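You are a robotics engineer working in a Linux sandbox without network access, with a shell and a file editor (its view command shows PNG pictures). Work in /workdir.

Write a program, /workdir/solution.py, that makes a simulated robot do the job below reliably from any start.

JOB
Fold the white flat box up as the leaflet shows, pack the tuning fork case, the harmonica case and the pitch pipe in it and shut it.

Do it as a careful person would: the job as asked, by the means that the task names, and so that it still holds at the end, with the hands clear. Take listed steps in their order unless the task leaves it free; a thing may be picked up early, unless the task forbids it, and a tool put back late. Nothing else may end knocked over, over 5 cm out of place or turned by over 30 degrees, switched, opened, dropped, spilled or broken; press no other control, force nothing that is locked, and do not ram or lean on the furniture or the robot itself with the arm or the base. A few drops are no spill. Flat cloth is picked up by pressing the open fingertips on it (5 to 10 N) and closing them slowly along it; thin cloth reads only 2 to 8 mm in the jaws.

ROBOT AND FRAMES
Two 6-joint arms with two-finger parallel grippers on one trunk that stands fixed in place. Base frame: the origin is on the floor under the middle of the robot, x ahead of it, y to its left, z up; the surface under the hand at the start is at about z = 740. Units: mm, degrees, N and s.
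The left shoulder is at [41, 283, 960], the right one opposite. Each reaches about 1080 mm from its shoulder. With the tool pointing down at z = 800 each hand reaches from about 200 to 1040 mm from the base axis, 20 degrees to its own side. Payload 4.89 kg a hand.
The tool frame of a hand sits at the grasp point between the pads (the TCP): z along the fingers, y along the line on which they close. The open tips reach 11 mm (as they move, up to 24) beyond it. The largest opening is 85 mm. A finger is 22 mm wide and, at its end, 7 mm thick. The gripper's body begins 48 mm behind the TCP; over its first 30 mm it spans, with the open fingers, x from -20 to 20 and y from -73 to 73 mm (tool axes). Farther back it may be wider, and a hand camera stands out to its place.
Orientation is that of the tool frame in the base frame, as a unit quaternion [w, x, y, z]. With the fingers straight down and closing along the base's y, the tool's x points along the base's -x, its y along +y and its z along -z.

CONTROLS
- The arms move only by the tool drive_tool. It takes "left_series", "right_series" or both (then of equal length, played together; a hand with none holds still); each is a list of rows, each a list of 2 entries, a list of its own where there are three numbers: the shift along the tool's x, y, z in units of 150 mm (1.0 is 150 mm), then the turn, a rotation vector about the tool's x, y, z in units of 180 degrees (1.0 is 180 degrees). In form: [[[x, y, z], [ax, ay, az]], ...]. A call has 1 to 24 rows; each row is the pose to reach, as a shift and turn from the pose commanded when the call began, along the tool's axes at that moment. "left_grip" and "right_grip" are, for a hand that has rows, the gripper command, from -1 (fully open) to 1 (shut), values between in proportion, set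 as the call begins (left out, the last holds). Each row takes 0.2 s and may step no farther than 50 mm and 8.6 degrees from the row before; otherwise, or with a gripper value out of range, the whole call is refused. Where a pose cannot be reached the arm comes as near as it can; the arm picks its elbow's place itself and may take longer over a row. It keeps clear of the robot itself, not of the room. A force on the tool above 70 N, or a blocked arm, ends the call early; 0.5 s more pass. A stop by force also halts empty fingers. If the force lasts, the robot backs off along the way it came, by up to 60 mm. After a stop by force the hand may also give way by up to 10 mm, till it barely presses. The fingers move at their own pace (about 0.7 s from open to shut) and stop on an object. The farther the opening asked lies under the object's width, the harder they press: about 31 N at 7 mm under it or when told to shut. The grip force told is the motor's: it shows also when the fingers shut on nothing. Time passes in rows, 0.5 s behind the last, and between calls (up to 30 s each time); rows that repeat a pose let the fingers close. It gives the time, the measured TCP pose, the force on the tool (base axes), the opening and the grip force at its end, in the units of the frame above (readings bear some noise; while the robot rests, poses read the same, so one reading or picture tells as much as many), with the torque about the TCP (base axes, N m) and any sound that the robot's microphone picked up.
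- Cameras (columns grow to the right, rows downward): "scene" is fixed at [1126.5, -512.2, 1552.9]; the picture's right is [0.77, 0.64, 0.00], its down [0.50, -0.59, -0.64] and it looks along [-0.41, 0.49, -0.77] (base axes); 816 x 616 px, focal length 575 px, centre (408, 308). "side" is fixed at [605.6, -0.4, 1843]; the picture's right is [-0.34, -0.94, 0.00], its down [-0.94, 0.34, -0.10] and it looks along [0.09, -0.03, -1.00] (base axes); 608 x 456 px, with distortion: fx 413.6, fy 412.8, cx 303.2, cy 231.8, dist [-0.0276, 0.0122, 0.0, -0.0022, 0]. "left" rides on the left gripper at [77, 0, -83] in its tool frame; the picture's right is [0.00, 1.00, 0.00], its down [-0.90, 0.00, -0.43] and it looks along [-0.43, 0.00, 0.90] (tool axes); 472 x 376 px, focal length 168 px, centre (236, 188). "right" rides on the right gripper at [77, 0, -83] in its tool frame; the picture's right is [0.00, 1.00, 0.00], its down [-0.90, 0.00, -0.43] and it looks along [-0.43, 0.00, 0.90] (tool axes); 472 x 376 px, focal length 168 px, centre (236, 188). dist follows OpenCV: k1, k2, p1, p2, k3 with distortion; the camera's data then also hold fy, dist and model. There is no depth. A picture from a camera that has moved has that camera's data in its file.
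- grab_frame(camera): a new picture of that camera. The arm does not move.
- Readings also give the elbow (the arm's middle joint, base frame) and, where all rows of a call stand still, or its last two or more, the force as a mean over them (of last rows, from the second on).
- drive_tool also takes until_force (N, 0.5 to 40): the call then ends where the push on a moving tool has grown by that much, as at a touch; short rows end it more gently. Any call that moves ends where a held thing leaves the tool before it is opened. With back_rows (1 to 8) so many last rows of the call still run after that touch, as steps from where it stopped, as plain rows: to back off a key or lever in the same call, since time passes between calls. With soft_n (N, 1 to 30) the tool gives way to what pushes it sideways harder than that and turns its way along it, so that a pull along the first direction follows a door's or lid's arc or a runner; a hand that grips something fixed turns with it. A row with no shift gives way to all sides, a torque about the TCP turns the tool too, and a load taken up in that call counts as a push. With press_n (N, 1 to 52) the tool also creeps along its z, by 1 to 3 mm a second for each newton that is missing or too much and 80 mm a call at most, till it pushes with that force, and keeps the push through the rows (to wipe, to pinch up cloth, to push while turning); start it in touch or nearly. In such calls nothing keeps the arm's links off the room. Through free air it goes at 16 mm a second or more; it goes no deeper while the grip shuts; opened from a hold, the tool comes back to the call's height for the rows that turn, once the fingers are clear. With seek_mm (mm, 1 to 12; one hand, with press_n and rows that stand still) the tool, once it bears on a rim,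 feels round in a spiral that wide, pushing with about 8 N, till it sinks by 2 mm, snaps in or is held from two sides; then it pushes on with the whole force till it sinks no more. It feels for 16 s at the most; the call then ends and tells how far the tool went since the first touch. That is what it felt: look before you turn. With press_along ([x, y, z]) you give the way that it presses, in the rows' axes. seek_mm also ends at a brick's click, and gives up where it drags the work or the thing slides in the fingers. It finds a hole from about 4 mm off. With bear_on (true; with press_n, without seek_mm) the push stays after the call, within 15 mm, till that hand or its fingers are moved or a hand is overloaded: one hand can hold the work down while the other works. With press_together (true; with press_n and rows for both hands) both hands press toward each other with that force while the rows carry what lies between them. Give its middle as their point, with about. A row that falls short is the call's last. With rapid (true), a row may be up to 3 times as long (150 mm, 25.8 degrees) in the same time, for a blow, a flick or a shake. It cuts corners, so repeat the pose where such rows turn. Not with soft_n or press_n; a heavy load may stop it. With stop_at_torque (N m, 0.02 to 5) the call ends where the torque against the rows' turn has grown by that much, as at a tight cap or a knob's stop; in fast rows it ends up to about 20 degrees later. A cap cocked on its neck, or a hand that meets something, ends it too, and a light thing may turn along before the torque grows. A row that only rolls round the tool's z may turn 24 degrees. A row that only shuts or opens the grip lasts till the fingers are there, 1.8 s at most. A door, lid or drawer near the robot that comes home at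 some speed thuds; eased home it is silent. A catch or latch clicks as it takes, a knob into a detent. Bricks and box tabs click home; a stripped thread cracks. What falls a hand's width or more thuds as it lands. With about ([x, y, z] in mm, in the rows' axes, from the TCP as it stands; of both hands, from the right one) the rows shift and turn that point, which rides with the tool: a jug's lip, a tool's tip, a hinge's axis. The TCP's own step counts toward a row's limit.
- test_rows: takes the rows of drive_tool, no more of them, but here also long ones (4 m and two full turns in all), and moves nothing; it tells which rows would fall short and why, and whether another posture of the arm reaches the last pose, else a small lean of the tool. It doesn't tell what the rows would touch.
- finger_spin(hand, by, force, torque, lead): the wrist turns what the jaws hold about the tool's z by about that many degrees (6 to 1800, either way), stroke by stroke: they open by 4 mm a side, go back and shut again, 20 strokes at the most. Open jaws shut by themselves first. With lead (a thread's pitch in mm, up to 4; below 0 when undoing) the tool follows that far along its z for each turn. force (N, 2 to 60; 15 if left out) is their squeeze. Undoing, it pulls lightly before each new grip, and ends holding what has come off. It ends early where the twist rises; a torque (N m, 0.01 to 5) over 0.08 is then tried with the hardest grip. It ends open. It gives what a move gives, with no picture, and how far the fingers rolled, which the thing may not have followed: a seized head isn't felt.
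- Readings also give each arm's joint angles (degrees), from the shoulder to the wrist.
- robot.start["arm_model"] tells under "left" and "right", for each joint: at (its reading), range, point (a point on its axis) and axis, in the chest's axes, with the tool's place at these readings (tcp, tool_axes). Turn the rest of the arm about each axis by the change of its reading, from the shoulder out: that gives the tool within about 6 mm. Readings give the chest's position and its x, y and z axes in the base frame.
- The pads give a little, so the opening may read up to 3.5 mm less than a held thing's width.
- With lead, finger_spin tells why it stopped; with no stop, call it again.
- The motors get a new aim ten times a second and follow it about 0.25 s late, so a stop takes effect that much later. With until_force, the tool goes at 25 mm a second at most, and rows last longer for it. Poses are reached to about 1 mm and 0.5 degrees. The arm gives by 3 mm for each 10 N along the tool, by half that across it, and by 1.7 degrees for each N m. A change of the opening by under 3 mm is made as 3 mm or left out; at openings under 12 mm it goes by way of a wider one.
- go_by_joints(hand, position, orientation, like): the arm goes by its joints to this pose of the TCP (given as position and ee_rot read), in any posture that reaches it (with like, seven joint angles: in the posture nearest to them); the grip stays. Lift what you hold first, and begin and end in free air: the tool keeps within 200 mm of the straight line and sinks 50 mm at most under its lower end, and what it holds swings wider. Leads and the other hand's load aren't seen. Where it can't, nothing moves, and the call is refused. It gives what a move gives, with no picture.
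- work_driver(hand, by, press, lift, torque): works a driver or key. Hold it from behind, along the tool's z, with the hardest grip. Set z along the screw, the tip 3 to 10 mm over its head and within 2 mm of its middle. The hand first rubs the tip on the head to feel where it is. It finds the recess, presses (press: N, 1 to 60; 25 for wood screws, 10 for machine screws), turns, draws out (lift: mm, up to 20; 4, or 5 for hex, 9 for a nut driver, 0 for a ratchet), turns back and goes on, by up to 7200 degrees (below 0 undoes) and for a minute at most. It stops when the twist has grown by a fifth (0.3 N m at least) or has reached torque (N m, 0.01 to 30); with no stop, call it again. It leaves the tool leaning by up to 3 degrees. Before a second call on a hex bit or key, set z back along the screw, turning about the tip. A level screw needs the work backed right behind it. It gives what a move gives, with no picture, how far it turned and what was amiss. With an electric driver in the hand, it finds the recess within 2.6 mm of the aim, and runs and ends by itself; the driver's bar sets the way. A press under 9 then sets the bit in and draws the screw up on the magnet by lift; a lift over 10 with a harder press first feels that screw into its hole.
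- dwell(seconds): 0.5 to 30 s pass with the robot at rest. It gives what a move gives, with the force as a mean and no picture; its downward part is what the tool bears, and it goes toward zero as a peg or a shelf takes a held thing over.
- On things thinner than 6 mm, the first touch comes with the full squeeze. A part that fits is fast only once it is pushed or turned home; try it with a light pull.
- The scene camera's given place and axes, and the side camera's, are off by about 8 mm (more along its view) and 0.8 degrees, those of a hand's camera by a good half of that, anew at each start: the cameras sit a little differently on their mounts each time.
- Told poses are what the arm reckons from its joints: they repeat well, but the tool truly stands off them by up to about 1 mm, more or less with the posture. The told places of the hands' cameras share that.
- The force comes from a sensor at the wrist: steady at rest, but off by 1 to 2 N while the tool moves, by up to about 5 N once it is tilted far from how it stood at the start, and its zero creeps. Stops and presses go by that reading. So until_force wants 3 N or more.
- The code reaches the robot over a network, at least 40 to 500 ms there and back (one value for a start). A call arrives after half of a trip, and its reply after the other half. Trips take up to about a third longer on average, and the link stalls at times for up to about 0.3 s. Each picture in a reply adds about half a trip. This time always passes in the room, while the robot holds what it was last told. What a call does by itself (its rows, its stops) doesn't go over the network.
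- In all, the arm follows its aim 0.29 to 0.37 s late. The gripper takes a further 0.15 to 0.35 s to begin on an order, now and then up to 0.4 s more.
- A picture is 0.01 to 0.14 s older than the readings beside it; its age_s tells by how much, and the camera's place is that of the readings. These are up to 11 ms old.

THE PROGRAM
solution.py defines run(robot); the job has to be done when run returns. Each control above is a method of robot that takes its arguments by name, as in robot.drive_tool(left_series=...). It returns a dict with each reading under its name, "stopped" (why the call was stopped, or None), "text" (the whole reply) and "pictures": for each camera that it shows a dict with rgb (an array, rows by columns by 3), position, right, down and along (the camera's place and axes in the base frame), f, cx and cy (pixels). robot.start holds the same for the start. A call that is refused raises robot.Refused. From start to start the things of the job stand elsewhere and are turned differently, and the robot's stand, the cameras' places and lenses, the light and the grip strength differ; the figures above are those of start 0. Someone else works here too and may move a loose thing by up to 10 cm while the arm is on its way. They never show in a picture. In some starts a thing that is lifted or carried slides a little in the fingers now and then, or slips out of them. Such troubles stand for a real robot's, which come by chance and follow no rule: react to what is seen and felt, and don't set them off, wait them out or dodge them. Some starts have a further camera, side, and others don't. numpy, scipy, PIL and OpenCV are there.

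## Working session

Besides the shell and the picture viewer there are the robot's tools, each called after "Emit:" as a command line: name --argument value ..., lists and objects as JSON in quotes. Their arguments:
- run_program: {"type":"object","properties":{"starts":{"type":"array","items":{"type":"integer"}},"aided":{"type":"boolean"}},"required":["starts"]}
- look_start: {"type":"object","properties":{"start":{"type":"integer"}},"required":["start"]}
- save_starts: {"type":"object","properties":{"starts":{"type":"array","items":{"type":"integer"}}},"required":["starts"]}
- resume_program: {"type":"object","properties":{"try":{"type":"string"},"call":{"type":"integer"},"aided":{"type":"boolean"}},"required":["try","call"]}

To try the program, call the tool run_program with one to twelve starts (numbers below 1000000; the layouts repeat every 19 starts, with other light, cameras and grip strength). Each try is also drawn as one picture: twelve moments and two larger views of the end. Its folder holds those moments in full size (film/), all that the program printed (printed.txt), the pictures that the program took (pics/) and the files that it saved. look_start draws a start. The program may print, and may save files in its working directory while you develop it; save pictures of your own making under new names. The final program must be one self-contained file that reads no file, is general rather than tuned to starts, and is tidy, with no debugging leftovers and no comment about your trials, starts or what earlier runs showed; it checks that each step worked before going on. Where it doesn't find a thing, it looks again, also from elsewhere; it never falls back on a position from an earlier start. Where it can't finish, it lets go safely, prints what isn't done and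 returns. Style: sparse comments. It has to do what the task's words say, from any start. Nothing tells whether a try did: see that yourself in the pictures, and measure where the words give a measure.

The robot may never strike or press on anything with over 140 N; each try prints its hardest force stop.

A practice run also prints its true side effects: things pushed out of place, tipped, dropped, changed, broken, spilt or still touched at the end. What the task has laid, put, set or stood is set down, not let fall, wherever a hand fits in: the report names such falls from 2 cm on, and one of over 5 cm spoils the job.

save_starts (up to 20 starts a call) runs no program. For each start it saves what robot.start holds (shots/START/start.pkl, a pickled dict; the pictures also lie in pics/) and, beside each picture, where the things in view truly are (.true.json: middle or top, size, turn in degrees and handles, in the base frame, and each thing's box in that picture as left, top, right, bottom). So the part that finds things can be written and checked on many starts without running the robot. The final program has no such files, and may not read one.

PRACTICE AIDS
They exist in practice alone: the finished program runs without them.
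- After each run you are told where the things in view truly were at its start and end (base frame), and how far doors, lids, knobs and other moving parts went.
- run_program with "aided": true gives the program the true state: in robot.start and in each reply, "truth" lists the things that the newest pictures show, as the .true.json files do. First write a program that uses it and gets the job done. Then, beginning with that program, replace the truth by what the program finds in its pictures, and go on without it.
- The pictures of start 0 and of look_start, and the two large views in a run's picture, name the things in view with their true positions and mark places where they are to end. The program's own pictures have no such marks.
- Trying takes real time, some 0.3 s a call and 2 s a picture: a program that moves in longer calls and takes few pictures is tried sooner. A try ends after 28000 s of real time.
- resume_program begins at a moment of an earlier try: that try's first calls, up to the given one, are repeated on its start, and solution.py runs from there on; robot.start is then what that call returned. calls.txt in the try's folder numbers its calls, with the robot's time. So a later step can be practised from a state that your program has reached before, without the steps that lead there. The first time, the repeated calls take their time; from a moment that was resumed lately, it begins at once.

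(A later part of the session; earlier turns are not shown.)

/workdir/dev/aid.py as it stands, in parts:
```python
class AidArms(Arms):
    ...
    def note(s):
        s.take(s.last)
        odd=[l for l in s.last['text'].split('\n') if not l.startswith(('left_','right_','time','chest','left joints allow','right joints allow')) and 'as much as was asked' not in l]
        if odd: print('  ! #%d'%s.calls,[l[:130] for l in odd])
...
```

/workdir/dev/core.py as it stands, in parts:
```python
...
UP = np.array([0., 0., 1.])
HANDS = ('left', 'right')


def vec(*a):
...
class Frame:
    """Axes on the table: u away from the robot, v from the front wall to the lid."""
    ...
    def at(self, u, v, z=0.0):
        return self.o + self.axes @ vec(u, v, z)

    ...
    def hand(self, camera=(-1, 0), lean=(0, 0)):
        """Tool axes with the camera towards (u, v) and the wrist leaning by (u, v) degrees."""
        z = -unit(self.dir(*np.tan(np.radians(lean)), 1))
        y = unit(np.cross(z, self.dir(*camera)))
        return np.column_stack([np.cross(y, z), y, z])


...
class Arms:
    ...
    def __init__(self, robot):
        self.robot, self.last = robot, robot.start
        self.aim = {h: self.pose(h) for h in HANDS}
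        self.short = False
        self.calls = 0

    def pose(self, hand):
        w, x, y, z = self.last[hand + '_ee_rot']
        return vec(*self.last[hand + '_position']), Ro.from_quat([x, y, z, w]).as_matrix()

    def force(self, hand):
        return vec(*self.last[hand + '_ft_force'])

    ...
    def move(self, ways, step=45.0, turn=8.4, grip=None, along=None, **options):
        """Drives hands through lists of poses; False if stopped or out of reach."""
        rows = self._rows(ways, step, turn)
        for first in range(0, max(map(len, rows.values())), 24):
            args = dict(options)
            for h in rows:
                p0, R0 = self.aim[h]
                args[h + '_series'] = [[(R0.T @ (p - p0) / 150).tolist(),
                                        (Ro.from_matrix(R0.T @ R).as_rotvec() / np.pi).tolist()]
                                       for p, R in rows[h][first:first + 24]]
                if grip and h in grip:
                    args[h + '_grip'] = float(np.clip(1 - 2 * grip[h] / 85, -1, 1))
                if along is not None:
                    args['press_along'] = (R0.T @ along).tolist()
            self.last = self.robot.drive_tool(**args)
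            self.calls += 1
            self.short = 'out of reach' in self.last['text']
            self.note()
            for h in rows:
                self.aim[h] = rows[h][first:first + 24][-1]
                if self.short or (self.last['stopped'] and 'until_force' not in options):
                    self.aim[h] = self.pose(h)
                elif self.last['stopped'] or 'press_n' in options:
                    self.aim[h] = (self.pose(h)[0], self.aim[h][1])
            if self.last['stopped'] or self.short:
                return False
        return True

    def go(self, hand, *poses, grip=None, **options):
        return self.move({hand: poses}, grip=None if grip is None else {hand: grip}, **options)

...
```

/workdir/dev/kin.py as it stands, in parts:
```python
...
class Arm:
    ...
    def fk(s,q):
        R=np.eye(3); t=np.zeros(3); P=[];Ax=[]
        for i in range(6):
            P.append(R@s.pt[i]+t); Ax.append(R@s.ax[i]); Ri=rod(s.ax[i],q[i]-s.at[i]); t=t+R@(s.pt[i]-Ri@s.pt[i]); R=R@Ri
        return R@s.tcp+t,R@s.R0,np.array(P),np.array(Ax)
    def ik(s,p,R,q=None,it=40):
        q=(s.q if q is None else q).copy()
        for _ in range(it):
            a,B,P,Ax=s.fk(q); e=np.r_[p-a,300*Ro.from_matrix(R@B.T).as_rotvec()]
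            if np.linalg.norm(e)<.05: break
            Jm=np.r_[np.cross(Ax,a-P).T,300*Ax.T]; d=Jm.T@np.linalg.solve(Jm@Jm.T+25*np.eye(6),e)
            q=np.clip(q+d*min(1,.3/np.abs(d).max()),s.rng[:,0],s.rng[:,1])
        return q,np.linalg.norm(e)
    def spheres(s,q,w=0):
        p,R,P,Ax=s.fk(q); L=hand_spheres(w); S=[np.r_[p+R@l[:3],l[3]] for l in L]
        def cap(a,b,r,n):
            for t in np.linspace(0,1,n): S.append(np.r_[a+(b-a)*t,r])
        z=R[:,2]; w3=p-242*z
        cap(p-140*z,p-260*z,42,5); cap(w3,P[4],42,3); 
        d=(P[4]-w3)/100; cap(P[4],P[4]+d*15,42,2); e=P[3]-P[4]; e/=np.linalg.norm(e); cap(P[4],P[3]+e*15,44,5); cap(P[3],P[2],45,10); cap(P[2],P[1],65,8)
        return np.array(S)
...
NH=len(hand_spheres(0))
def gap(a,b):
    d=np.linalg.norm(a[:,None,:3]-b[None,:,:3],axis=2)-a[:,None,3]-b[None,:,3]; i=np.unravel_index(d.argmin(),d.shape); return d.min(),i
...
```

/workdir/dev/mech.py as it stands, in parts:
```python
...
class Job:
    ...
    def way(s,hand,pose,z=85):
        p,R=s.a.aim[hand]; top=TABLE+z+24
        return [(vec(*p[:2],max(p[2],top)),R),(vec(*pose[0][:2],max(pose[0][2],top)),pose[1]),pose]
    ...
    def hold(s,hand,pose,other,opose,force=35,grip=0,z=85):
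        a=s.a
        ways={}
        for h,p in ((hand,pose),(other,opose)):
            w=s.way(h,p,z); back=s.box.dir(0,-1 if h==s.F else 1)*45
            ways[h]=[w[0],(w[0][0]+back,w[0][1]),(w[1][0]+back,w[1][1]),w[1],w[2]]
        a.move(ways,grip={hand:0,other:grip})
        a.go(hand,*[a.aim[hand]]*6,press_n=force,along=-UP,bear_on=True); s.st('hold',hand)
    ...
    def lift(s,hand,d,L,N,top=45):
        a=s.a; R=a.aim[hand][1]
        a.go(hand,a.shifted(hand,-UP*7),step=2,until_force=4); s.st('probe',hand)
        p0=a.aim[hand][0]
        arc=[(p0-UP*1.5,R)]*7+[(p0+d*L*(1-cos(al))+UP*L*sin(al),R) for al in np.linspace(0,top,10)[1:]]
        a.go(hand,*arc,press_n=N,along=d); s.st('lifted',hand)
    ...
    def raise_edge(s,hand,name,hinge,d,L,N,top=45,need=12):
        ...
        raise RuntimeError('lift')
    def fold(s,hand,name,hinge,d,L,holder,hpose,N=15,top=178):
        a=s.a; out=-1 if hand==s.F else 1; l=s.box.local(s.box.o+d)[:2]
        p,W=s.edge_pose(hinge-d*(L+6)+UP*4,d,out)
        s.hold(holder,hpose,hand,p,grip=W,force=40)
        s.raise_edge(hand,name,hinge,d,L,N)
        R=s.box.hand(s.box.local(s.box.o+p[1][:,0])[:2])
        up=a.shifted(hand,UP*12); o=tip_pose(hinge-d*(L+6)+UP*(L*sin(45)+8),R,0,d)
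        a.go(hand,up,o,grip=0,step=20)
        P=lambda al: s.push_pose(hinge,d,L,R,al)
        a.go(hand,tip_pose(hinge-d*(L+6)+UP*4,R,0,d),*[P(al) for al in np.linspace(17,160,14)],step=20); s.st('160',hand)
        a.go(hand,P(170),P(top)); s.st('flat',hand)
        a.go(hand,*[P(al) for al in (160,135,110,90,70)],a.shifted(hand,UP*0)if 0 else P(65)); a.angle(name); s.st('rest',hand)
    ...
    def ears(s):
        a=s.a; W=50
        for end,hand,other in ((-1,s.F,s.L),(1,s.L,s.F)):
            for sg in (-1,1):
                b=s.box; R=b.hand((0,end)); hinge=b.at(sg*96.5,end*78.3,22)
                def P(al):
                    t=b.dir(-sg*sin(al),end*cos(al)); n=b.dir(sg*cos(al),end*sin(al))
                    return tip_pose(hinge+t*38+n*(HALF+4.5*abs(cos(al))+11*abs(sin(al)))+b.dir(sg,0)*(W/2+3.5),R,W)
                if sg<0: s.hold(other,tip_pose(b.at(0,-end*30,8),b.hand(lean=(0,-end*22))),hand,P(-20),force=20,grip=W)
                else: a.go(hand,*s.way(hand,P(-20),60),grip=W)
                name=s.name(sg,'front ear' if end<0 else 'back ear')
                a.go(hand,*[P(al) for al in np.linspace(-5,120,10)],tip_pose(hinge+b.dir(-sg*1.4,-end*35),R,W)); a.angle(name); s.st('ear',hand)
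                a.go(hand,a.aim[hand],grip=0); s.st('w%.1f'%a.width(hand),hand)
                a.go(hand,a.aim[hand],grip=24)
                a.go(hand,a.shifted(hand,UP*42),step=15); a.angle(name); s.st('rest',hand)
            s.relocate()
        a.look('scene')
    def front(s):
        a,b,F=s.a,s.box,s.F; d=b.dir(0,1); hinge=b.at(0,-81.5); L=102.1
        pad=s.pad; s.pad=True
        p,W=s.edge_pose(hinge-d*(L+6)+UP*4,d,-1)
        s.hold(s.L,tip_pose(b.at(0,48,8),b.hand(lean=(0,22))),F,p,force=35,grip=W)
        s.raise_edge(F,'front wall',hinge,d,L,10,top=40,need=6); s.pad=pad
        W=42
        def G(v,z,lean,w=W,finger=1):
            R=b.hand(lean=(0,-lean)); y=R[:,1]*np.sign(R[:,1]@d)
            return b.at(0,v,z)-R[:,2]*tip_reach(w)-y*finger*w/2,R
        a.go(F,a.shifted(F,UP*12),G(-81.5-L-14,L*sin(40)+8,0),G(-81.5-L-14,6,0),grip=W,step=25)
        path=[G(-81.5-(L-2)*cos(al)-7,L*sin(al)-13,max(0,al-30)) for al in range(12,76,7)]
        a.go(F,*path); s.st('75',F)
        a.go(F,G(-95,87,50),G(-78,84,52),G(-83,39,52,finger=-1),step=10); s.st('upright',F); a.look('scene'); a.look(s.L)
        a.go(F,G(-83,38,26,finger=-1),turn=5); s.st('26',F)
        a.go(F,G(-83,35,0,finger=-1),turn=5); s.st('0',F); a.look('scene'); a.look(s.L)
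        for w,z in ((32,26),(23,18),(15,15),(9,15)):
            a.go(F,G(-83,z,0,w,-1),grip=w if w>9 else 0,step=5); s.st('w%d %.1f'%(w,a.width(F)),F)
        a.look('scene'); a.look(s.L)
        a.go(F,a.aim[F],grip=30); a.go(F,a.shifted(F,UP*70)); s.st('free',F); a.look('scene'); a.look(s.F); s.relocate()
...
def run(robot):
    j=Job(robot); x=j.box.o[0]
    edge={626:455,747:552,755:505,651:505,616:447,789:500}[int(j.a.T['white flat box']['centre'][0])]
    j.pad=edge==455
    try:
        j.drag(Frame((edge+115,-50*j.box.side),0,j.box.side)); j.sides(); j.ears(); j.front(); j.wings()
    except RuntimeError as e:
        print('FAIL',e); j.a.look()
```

View /workdir/runs/009_start15/film.png

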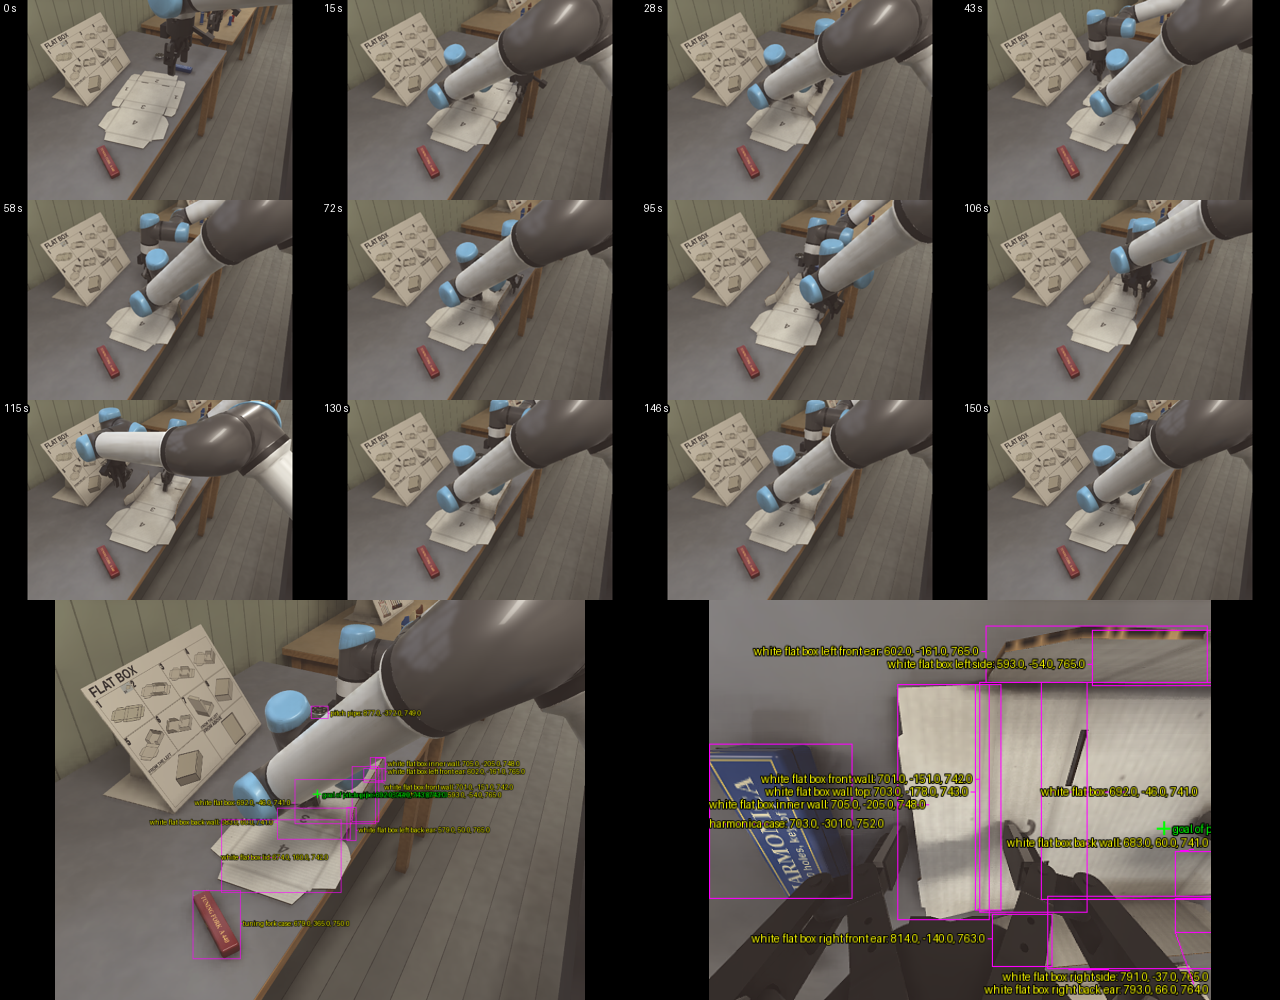

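```bash
cd /workdir && cat > /tmp/g.py <<'E'
import sys; sys.path.insert(0,'dev')
from kin import *
exec(open('dev/core.py').read())
b=Frame((692,-46),0,1)
for hd in (0,4):
  b=Frame((692,-46),hd,1)
  A={h:Arm(h) for h in HANDS}
  R=b.hand(lean=(0,-22)); A['right'].q,e=A['right'].ik(b.at(-2,-39,25),R)
  for tgt in ((150,112,35),(95,43,35),(-95,43,35)):
    a=A['left']; 
    for t in np.linspace(0,1,10): a.q,e=a.ik(b.at(*tgt),b.hand((-(1-t),t)))
    S=[A[h].spheres(A[h].q,50 if h=='left' else 0) for h in HANDS]; g,ij=gap(*S); print(hd,tgt,g,[i-NH for i in ij],S[0][ij[0]],S[1][ij[1]])
    print(a.fk(a.q)[2][2:]); 
  print(A['right'].fk(A['right'].q)[2][2:])
E
python3 /tmp/g.py; python3 -c "
from PIL import Image
a=Image.open('runs/009_start15/film/08_115s.png'); print(a.size)"
```

```text
0 (150, 112, 35) 130.08373122674465 [np.int64(-10), np.int64(-21)] [792.5  66.  837.   18. ] [690.  -64.6 840.1  18. ]
[[ 424.1  312.6 1151.3]
 [ 779.3  214.9 1017.1]
 [ 745.6   92.5 1017.1]
 [ 842.    66.   917.1]]
0 (95, 43, 35) 41.88343637103644 [np.int64(-10), np.int64(-21)] [737.5  -3.  837.   18. ] [690.  -64.6 840.1  18. ]
[[ 402.4  280.9 1170.1]
 [ 739.2  151.4 1017.1]
 [ 693.7   32.9 1017.1]
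 [ 787.    -3.   917.1]]
0 (-95, 43, 35) 39.51124270461821 [np.int64(-21), np.int64(-21)] [646.5  -3.  837.   18. ] [690.  -64.6 840.1  18. ]
[[ 306.2  287.2 1280.1]
 [ 565.4  155.4 1017.1]
 [ 507.9   42.3 1017.1]
 [ 597.    -3.   917.1]]
[[ 347.9 -363.4 1267.5]
 [ 613.2 -317.8  982.6]
 [ 591.7 -192.5  982.6]
 [ 690.  -138.2  896.8]]
4 (150, 112, 35) 130.08149439864602 [np.int64(-10), np.int64(-21)] [784.4  72.7 837.   18. ] [691.3 -64.7 840.1  18. ]
[[ 418.5  317.7 1164.2]
 [ 769.7  224.5 1017.1]
 [ 737.2  101.8 1017.1]
 [ 833.9   76.2  917.1]]
4 (95, 43, 35) 41.881215516843824 [np.int64(-10), np.int64(-21)] [734.4   0.1 837.   18. ] [691.3 -64.7 840.1  18. ]
[[ 399.9  284.2 1176.2]
 [ 735.1  157.6 1017.1]
 [ 690.2   38.8 1017.1]
 [ 783.8    3.5  917.1]]
4 (-95, 43, 35) 39.51229663024267 [np.int64(-21), np.int64(-21)] [643.6  -6.3 837.   18. ] [691.3 -64.7 840.1  18. ]
[[ 305.7  284.  1279.1]
 [ 564.3  149.1 1017.1]
 [ 505.6   36.5 1017.1]
 [ 594.3   -9.7  917.1]]
[[ 350.7 -363.5 1264.8]
 [ 621.8 -317.5  985.4]
 [ 600.5 -192.2  985.4]
 [ 696.4 -138.1  896.8]]
(640, 400)
```

View /workdir/runs/009_start15/film/08_115s.png

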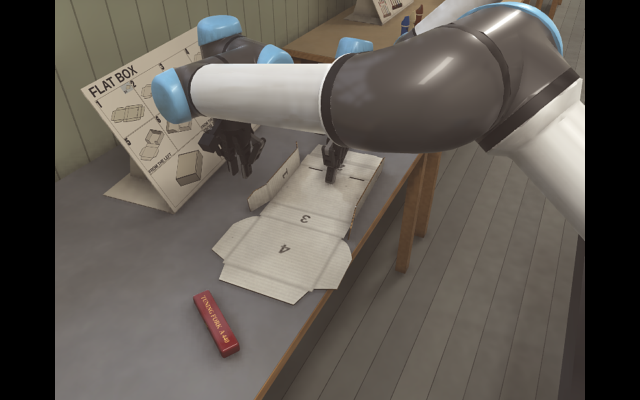

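```bash
cd /workdir && python3 - <<'E'
s=open('dev/core.py').read()
old=s[s.index("            for h in rows:\n                self.aim[h] = rows[h][first:first + 24][-1]"):s.index("            if self.last['stopped'] or self.short:")]
new='''            for h in rows:
                self.aim[h] = rows[h][first:first + 24][-1]
                self._follow(h, options)
'''
s=s.replace(old,new)
s=s.replace('''    def go(self, hand,''','''    def _follow(self, hand, options):
        """Stops and presses shift the commanded pose; it is taken from the readings until the hand is free."""
        p, R = self.pose(hand)
        if self.short or self.last['stopped'] or 'press_n' in options:
            self.unsure.add(hand)
        if self.short or (self.last['stopped'] and 'until_force' not in options):
            self.aim[hand] = p, R
        elif hand in self.unsure:
            load = R.T @ self.force(hand)
            if np.linalg.norm(load) > 4:
                p = p - R @ (load * GIVE)
            elif not self.last['stopped']:
                self.unsure.discard(hand)
            self.aim[hand] = p, self.aim[hand][1]

    def go(self, hand,''')
s=s.replace("        self.short = False\n","        self.short, self.unsure = False, set()\n")
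s=s.replace("HANDS = ('left', 'right')\n","HANDS = ('left', 'right')\nGIVE = np.array([0.15, 0.15, 0.3])\n")
open('dev/core.py','w').write(s)
s=open('dev/aid.py').read()
s=s.replace("'left joints allow',","'stops so far','left joints allow',")
open('dev/aid.py','w').write(s)
s=open('dev/mech.py').read()
s=s.replace('''        ways={}
        for h,p in ((hand,pose),(other,opose)):''','''        ways={}
        a.move({h:s.way(h,a.aim[h],z)[:1] for h in HANDS})
        for h,p in ((hand,pose),(other,opose)):''')
s=s.replace("ways[h]=[w[0],(w[0][0]+back","ways[h]=[(w[0][0]+back")
s=s.replace("P(-20)","P(-65)").replace("np.linspace(-5,120,10)","np.linspace(-50,120,12)")
s=s.replace("arc=[(p0-UP*1.5,R)]*7+","sink=1.5+max(0,-d[0])*N*0.15\n        arc=[(p0-UP*sink,R)]*7+")
s=s.replace("j.pad=edge==455","j.pad=False")
s=s.replace("s.raise_edge(F,'front wall',hinge,d,L,10,top=40,need=6); s.pad=pad","s.raise_edge(F,'front wall',hinge,d,L,14,top=40,need=6); s.pad=pad")
s=s.replace("N=15,top=178","N=18,top=178").replace("N=17","N=18")
open('dev/mech.py','w').write(s)
E
cat dev/core.py dev/aid.py dev/mech.py > solution.py; python3 dev/mock.py 11 15
```

```text
start 11
   MOCK #78 front:289 ['right'] err 0.0 elbow 107 j6 18 low 861 gap 15 (5, [20, 9])
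 time 194 calls 121
start 15
   MOCK #82 front:289 ['right'] err 0.0 elbow 91 j6 15 low 861 gap 15 (5, [20, 9])
 time 194 calls 125
```

Emit:
run_program --starts '[11,15]' --aided true

```text
start 11: the program ran to its end; ended at 250 s after 118 calls; force stops 0; side effects: music carton lid is still touched; tuning case is still touched; picture: runs/010_start11/film.png
truly, at the start (base frame, mm): white flat box middle [626.0, -86.0, 741.0], turned 7.0 degrees; tuning fork case middle [589.0, 314.0, 750.0], turned -156.0 degrees; white flat box inside top [625.0, -84.0, 743.0], turned 7.0 degrees; harmonica case middle [631.0, -410.0, 752.0], turned -2.0 degrees; pitch pipe middle [814.0, -390.0, 749.0], turned -133.0 degrees; white flat box lid middle [602.0, 119.0, 741.0], turned to 0.0 degrees (shut 90.0, open 0.0); white flat box lid flap middle [591.0, 214.0, 741.0], turned to 0.0 degrees (shut 90.0, open 0.0); white flat box back wall middle [614.0, 19.0, 741.0], turned to -0.0 degrees (shut 90.0, open 0.0); white flat box left lid wing middle [492.0, 110.0, 741.0], turned to 0.0 degrees (shut 90.0, open 0.0); white flat box right lid wing middle [712.0, 135.0, 741.0], turned to 0.0 degrees (shut 90.0, open 0.0); white flat box left back ear middle [494.0, 5.0, 741.0], turned to 0.0 degrees (shut 90.0, open 0.0); white flat box right back ear middle [733.0, 32.0, 741.0], turned to 0.0 degrees (shut 90.0, open 0.0); white flat box inner wall middle [644.0, -245.0, 741.0], turned to 0.0 degrees (shut 90.0, open 0.0); white flat box wall top middle [641.0, -218.0, 741.0], turned to -0.0 degrees (shut 90.0, open 0.0); white flat box left side middle [506.0, -100.0, 741.0], turned to 0.0 degrees (shut 90.0, open 0.0); white flat box right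 side middle [745.0, -72.0, 741.0], turned to 0.0 degrees (shut 90.0, open 0.0)
truly, at the end (base frame, mm): white flat box middle [587.0, -55.0, 742.0], turned 2.0 degrees; tuning fork case middle [598.0, 283.0, 750.0], turned -178.0 degrees; white flat box inside top [586.0, -54.0, 743.0], turned 2.0 degrees; harmonica case middle [631.0, -410.0, 752.0], turned -2.0 degrees; pitch pipe middle [814.0, -390.0, 749.0], turned -133.0 degrees; white flat box back wall middle [584.0, 51.0, 741.0], turned to -0.1 degrees (shut 90.0, open 0.0); white flat box lid flap middle [578.0, 247.0, 741.0], turned to 0.0 degrees (shut 90.0, open 0.0); white flat box lid middle [581.0, 151.0, 741.0], turned to 0.1 degrees (shut 90.0, open 0.0); white flat box right back ear middle [659.0, 24.0, 770.0], turned to 92.1 degrees (shut 90.0, open 0.0); white flat box right lid wing middle [673.0, 157.0, 760.0], turned to 89.9 degrees (shut 90.0, open 0.0); white flat box left lid wing middle [488.0, 152.0, 760.0], turned to 88.5 degrees (shut 90.0, open 0.0); white flat box left back ear middle [465.0, 47.0, 750.0], turned to 0.1 degrees (shut 90.0, open 0.0); white flat box right side middle [688.0, -52.0, 765.0], turned to 79.0 degrees (shut 90.0, open 0.0); white flat box left side middle [467.0, -58.0, 750.0], turned to 19.7 degrees (shut 90.0, open 0.0); white flat box right front ear middle [661.0, -130.0, 771.0], turned to 92.3 degrees (shut 90.0, open 0.0); white flat box front wall middle [589.0, -161.0, 746.0], turned to 10.2 degrees (shut 90.0, open 0.0)
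truly, parts that move: white flat box lid turns from 90 (shut) to 0 (open) degrees: 0 at the start, 0 to 0.1 on the way, 0.1 at the end; white flat box lid flap turns from 90 (shut) to 0 (open) degrees: 0 at the start, 0 to 0.1 on the way, 0 at the end; white flat box back wall turns from 90 (shut) to 0 (open) degrees: -0 at the start, -0.1 to -0 on the way, -0.1 at the end; white flat box left lid wing turns from 90 (shut) to 0 (open) degrees: 0 at the start, 0 to 171.5 on the way, 88.5 at the end; white flat box right lid wing turns from 90 (shut) to 0 (open) degrees: 0 at the start, 0 to 172 on the way, 89.9 at the end; white flat box left back ear turns from 90 (shut) to 0 (open) degrees: 0 at the start, 0 to 0.1 on the way, 0.1 at the end; white flat box right back ear turns from 90 (shut) to 0 (open) degrees: 0 at the start, -72.7 to 172 on the way, 92.1 at the end; white flat box inner wall turns from 90 (shut) to 0 (open) degrees: 0 at the start, -0.7 to 10.8 on the way, 0.5 at the end
.4   46.9] F[-0.1  0.4  1.1] | fw=10 llw=21 ls=20 rbe=92 rfe=92 rs=79 d[2.3 0.9] -0.3
160       #90 t188 l[-74.2 224.8  39.5] F[-1.  -0.9  5.1] | fw=10 llw=154 ls=20 rbe=92 rfe=92 rs=79 d[2.3 0.9] -0.3
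flat      #91 t190 l[-71.1 224.7  31. ] F[ 0.7 -0.2  5. ] | fw=10 llw=172 ls=20 rbe=92 rfe=92 rs=79 d[2.3 0.9] -0.3
rest      #92 t192 l[-121.3  225.    52.4] F[-0.2 -0.1  0.9] | fw=10 llw=88 ls=20 rbe=92 rfe=92 rs=79 d[2.3 0.9] -0.3
hold      #95 t200 r[-39.6 161.7  25.3] F[-9.2 -6.8 39.2] | fw=10 llw=88 ls=20 rbe=92 rfe=92 rs=79 d[-2. -1.] 0.2
probe     #96 t201 l[148.6 224.7  23.8] F[0.5 0.7 4. ] | fw=10 llw=88 ls=20 rbe=92 rfe=92 rs=79 d[-2. -1.] 0.2
lifted    #97 t205 l[127.5 225.8  53. ] F[8.5 1.4 2.6] | fw=10 llw=88 ls=20 rbe=92 rfe=92 rlw=46 rs=79 d[-1.3 -0.7] 0.5
let go    #98 t208 l[147.8 224.4  44.4] F[-0.4  0.1  0.9] | fw=10 llw=88 ls=20 rbe=92 rfe=92 rlw=19 rs=79 d[-1.3 -0.7] 0.3
160       #100 t213 l[ 74.8 225.3  39.7] F[0.  0.3 6. ] | fw=10 llw=88 ls=20 rbe=92 rfe=92 rlw=152 rs=79 d[-1.3 -0.7] 0.3
flat      #101 t214 l[ 71.9 225.1  30.3] F[-1.   1.3  8.3] | fw=10 llw=88 ls=20 rbe=92 rfe=92 rlw=172 rs=79 d[-1.3 -0.7] 0.3
rest      #102 t216 l[120.2 225.6  51.8] F[-0.5  0.2  0.4] | fw=10 llw=88 ls=20 rbe=92 rfe=92 rlw=90 rs=79 d[-1.3 -0.7] 0.3
hold      #105 t224 r[ -0.2 141.5  25.3] F[-7.8 -4.2 38.9] | fw=10 llw=88 ls=20 rbe=92 rfe=92 rlw=90 rs=79 d[0. 0.] 0.0
probe     #106 t225 l[  2.9 338.6  43.7] F[-1.1  1.   2.5] | fw=10 llw=88 ls=20 rbe=92 rfe=92 rlw=90 rs=79 d[0. 0.] 0.0
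lifted    #107 t230 l[  2.5 266.8  70. ] F[0.  0.7 0.2] | fw=10 llw=88 ls=20 rbe=92 rfe=92 rlw=90 rs=79 d[0. 0.] 0.0
let go    #108 t232 l[  0.7 339.6  46.5] F[0.  0.4 0.7] | fw=10 llw=88 ls=20 rbe=92 rfe=92 rlw=90 rs=79 d[0. 0.] 0.0
probe     #110 t234 l[  1.9 338.8  43.6] F[-1.3  0.4  3.2] | fw=10 llw=88 ls=20 rbe=92 rfe=92 rlw=90 rs=79 d[ 0.4 -0. ] 0.1
lifted    #111 t238 l[  0.6 259.1  69.5] F[-0.4  0.8  0.4] | fw=10 llw=88 ls=20 rbe=92 rfe=92 rlw=90 rs=79 d[ 0.4 -0. ] 0.1
let go    #112 t240 l[ -0.2 339.5  47.1] F[-0.3  0.2  1. ] | fw=10 llw=88 ls=20 rbe=92 rfe=92 rlw=90 rs=79 d[ 0.4 -0. ] 0.1
probe     #114 t242 l[  1.7 339.5  43.9] F[0.7 0.5 3.2] | fw=10 llw=88 ls=20 rbe=92 rfe=92 rlw=90 rs=79 d[ 0.4 -0. ] 0.1
lifted    #115 t246 l[  0.1 272.9  69.7] F[-0.2  1.   0.4] | fw=10 llw=88 ls=20 rbe=92 rfe=92 rlw=90 rs=79 d[ 0.4 -0. ] 0.1
let go    #116 t249 l[ -0.2 339.2  47.6] F[-0.3  0.3  0.8] | fw=10 llw=88 ls=20 rbe=92 rfe=92 rlw=90 rs=79 d[ 0.4 -0. ] 0.1
FAIL lift

start 15: the program ran to its end; ended at 242 s after 113 calls; force stops 0; side effects: music carton lid is still touched; picture: runs/010_start15/film.png
truly, at the start (base frame, mm): white flat box middle [747.0, -39.0, 741.0], turned 12.0 degrees; tuning fork case middle [679.0, 365.0, 750.0], turned 150.0 degrees; white flat box inside top [747.0, -38.0, 743.0], turned 12.0 degrees; harmonica case middle [703.0, -301.0, 752.0], turned -176.0 degrees; pitch pipe middle [877.0, -372.0, 749.0], turned -166.0 degrees; white flat box left front ear middle [652.0, -170.0, 741.0], turned to -0.0 degrees (shut 90.0, open 0.0); white flat box left lid wing middle [595.0, 142.0, 741.0], turned to 0.0 degrees (shut 90.0, open 0.0); white flat box left back ear middle [607.0, 38.0, 741.0],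 turned to 0.0 degrees (shut 90.0, open 0.0); white flat box lid middle [704.0, 162.0, 741.0], turned to 0.0 degrees (shut 90.0, open 0.0); white flat box left side middle [629.0, -65.0, 741.0], turned to 0.0 degrees (shut 90.0, open 0.0); white flat box inner wall middle [781.0, -196.0, 741.0], turned to 0.0 degrees (shut 90.0, open 0.0); white flat box lid flap middle [684.0, 256.0, 741.0], turned to 0.0 degrees (shut 90.0, open 0.0); white flat box wall top middle [775.0, -170.0, 741.0], turned to -0.0 degrees (shut 90.0, open 0.0); white flat box back wall middle [725.0, 64.0, 741.0], turned to -0.0 degrees (shut 90.0, open 0.0); white flat box front wall middle [769.0, -143.0, 741.0], turned to -0.0 degrees (shut 90.0, open 0.0); white flat box right lid wing middle [811.0, 188.0, 741.0], turned to 0.0 degrees (shut 90.0, open 0.0)
truly, at the end (base frame, mm): white flat box middle [692.0, -48.0, 742.0], turned 4.0 degrees; tuning fork case middle [679.0, 365.0, 750.0], turned 150.0 degrees; white flat box inside top [692.0, -47.0, 743.0], turned 4.0 degrees; harmonica case middle [701.0, -269.0, 752.0], turned -176.0 degrees; pitch pipe middle [877.0, -372.0, 749.0], turned -166.0 degrees; white flat box lid flap middle [673.0, 234.0, 761.0], turned to 89.6 degrees (shut 90.0, open 0.0); white flat box back wall middle [685.0, 57.0, 741.0], turned to -0.1 degrees (shut 90.0, open 0.0); white flat box lid middle [678.0, 157.0, 741.0], turned to 0.1 degrees (shut 90.0, open 0.0); white flat box right back ear middle [761.0, 34.0, 770.0], turned to 92.2 degrees (shut 90.0, open 0.0); white flat box right lid wing middle [770.0, 167.0, 760.0], turned to 89.3 degrees (shut 90.0, open 0.0); white flat box left lid wing middle [586.0, 154.0, 760.0], turned to 89.0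 degrees (shut 90.0, open 0.0); white flat box left back ear middle [567.0, 49.0, 750.0], turned to 0.0 degrees (shut 90.0, open 0.0); white flat box right side middle [793.0, -42.0, 765.0], turned to 79.9 degrees (shut 90.0, open 0.0); white flat box left side middle [573.0, -56.0, 750.0], turned to 20.4 degrees (shut 90.0, open 0.0); white flat box right front ear middle [769.0, -120.0, 770.0], turned to 92.3 degrees (shut 90.0, open 0.0); white flat box front wall middle [699.0, -153.0, 746.0], turned to 11.0 degrees (shut 90.0, open 0.0)
truly, parts that move: white flat box left front ear turns from 90 (shut) to 0 (open) degrees: -0 at the start, -0 to -0 on the way, 0 at the end; white flat box left lid wing turns from 90 (shut) to 0 (open) degrees: 0 at the start, 0 to 172 on the way, 89 at the end; white flat box left back ear turns from 90 (shut) to 0 (open) degrees: 0 at the start, 0 to 0 on the way, 0 at the end; white flat box lid turns from 90 (shut) to 0 (open) degrees: 0 at the start, 0 to 0.1 on the way, 0.1 at the end; white flat box left side turns from 90 (shut) to 0 (open) degrees: 0 at the start, 0 to 47.2 on the way, 20.4 at the end; white flat box inner wall turns from 90 (shut) to 0 (open) degrees: 0 at the start, -1 to 12.1 on the way, 0.9 at the end; white flat box lid flap turns from 90 (shut) to 0 (open) degrees: 0 at the start, 0 to 172 on the way, 89.6 at the end; white flat box wall top turns from 90 (shut) to 0 (open) degrees: -0 at the start, -1.4 to 13.4 on the way, 0.8 at the end
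.5   49.7] F[-9.2  3.7  0.8] | fw=11 iw~1 llw=46 ls=20 rbe=92 rfe=92 rs=80 wt~1 d[2.1 1.2] -0.1
let go    #88 t186 l[-147.3  224.7   47.9] F[-0.4  0.3 -0.1] | fw=11 iw~1 llw=19 ls=20 rbe=92 rfe=92 rs=80 wt~1 d[2.1 1.2] -0.1
160       #90 t192 l[-74.  224.9  39.2] F[-1.1 -0.9  4.4] | fw=11 iw~1 llw=154 ls=20 rbe=92 rfe=92 rs=80 wt~1 d[2.1 1.2] -0.1
flat      #91 t193 l[-71.1 225.   30.6] F[-0.8 -0.3  5.6] | fw=11 iw~1 llw=172 ls=20 rbe=92 rfe=92 rs=80 wt~1 d[2.1 1.2] -0.1
rest      #92 t195 l[-121.5  224.7   51.6] F[-0.3 -0.5 -0.3] | fw=11 iw~1 llw=89 ls=20 rbe=92 rfe=92 rs=80 wt~1 d[2.1 1.2] -0.1
hold      #95 t202 r[-40.2 161.4  24.7] F[-12.1  -5.   40.2] | fw=11 iw~1 llw=89 ls=20 rbe=92 rfe=92 rs=80 wt~1 d[-2.  -0.6] -0.0
probe     #96 t204 l[149.  225.6  24. ] F[-0.  -0.5  0.3] | fw=11 iw~1 llw=89 ls=20 rbe=92 rfe=92 rs=80 wt~1 d[-2.  -0.6] -0.0
lifted    #97 t208 l[127.6 226.2  54.3] F[8.  1.1 1. ] | fw=11 iw~1 llw=89 ls=20 rbe=92 rfe=92 rlw=49 rs=80 wt~1 d[-1.3 -0.1] 0.3
let go    #98 t210 l[147.2 224.5  44.4] F[-0.4 -0.2 -0.7] | fw=11 iw~1 llw=89 ls=20 rbe=92 rfe=92 rlw=21 rs=80 wt~1 d[-1.3 -0.1] 0.3
160       #100 t215 l[ 74.4 224.9  40.3] F[ 0.6 -0.1  2.7] | fw=11 iw~1 llw=89 ls=20 rbe=92 rfe=92 rlw=154 rs=80 wt~1 d[-1.3 -0.1] 0.3
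flat      #101 t216 l[ 72.1 224.6  30.9] F[-1.3  1.1  5. ] | fw=11 iw~1 llw=89 ls=20 rbe=92 rfe=92 rlw=172 rs=80 wt~1 d[-1.3 -0.1] 0.3
rest      #102 t218 l[120.9 224.6  51.8] F[-0.4 -0.5 -0.6] | fw=11 iw~1 llw=89 ls=20 rbe=92 rfe=92 rlw=89 rs=80 wt~1 d[-1.3 -0.1] 0.3
hold      #105 t226 r[  0.3 141.2  24.8] F[-11.4  -5.2  38.7] | fw=11 iw~1 llw=89 ls=20 rbe=92 rfe=92 rlw=89 rs=80 wt~1 d[-0.  -0.2] -0.0
probe     #106 t228 l[ -0.1 339.   23.9] F[ 0.2 -0.6 -0.3] | fw=11 iw~1 llw=89 ls=20 rbe=92 rfe=92 rlw=89 rs=80 wt~1 d[-0.  -0.2] -0.0
lifted    #107 t232 l[ -0.1 320.4  53.3] F[0.1 9.  3.1] | fw=11 iw~1 llw=89 ls=20 lf=46 rbe=92 rfe=92 rlw=89 rs=80 wt~1 d[ 0.7 -0.6] 0.1
let go    #108 t233 l[ -0.2 337.   45.6] F[-0.2  0.2 -0.8] | fw=11 iw~1 llw=89 ls=20 lf=19 rbe=92 rfe=92 rlw=89 rs=80 wt~1 d[ 0.7 -0.6] 0.1
160       #110 t238 l[  0.6 265.1  39.5] F[-1.1  0.8  2.7] | fw=11 iw~1 llw=89 ls=20 lf=156 rbe=92 rfe=92 rlw=89 rs=80 wt~1 d[ 0.7 -0.6] 0.1
flat      #111 t240 l[  0.7 262.7  31. ] F[-1.5  0.1  5.6] | fw=11 iw~1 llw=89 ls=20 lf=172 rbe=92 rfe=92 rlw=89 rs=80 wt~1 d[ 0.7 -0.6] 0.1
rest      #112 t242 l[  0.5 311.4  51.5] F[-0.2 -1.1 -0.9] | fw=11 iw~1 llw=89 ls=20 lf=90 rbe=92 rfe=92 rlw=89 rs=80 wt~1 d[ 0.7 -0.6] 0.1
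```

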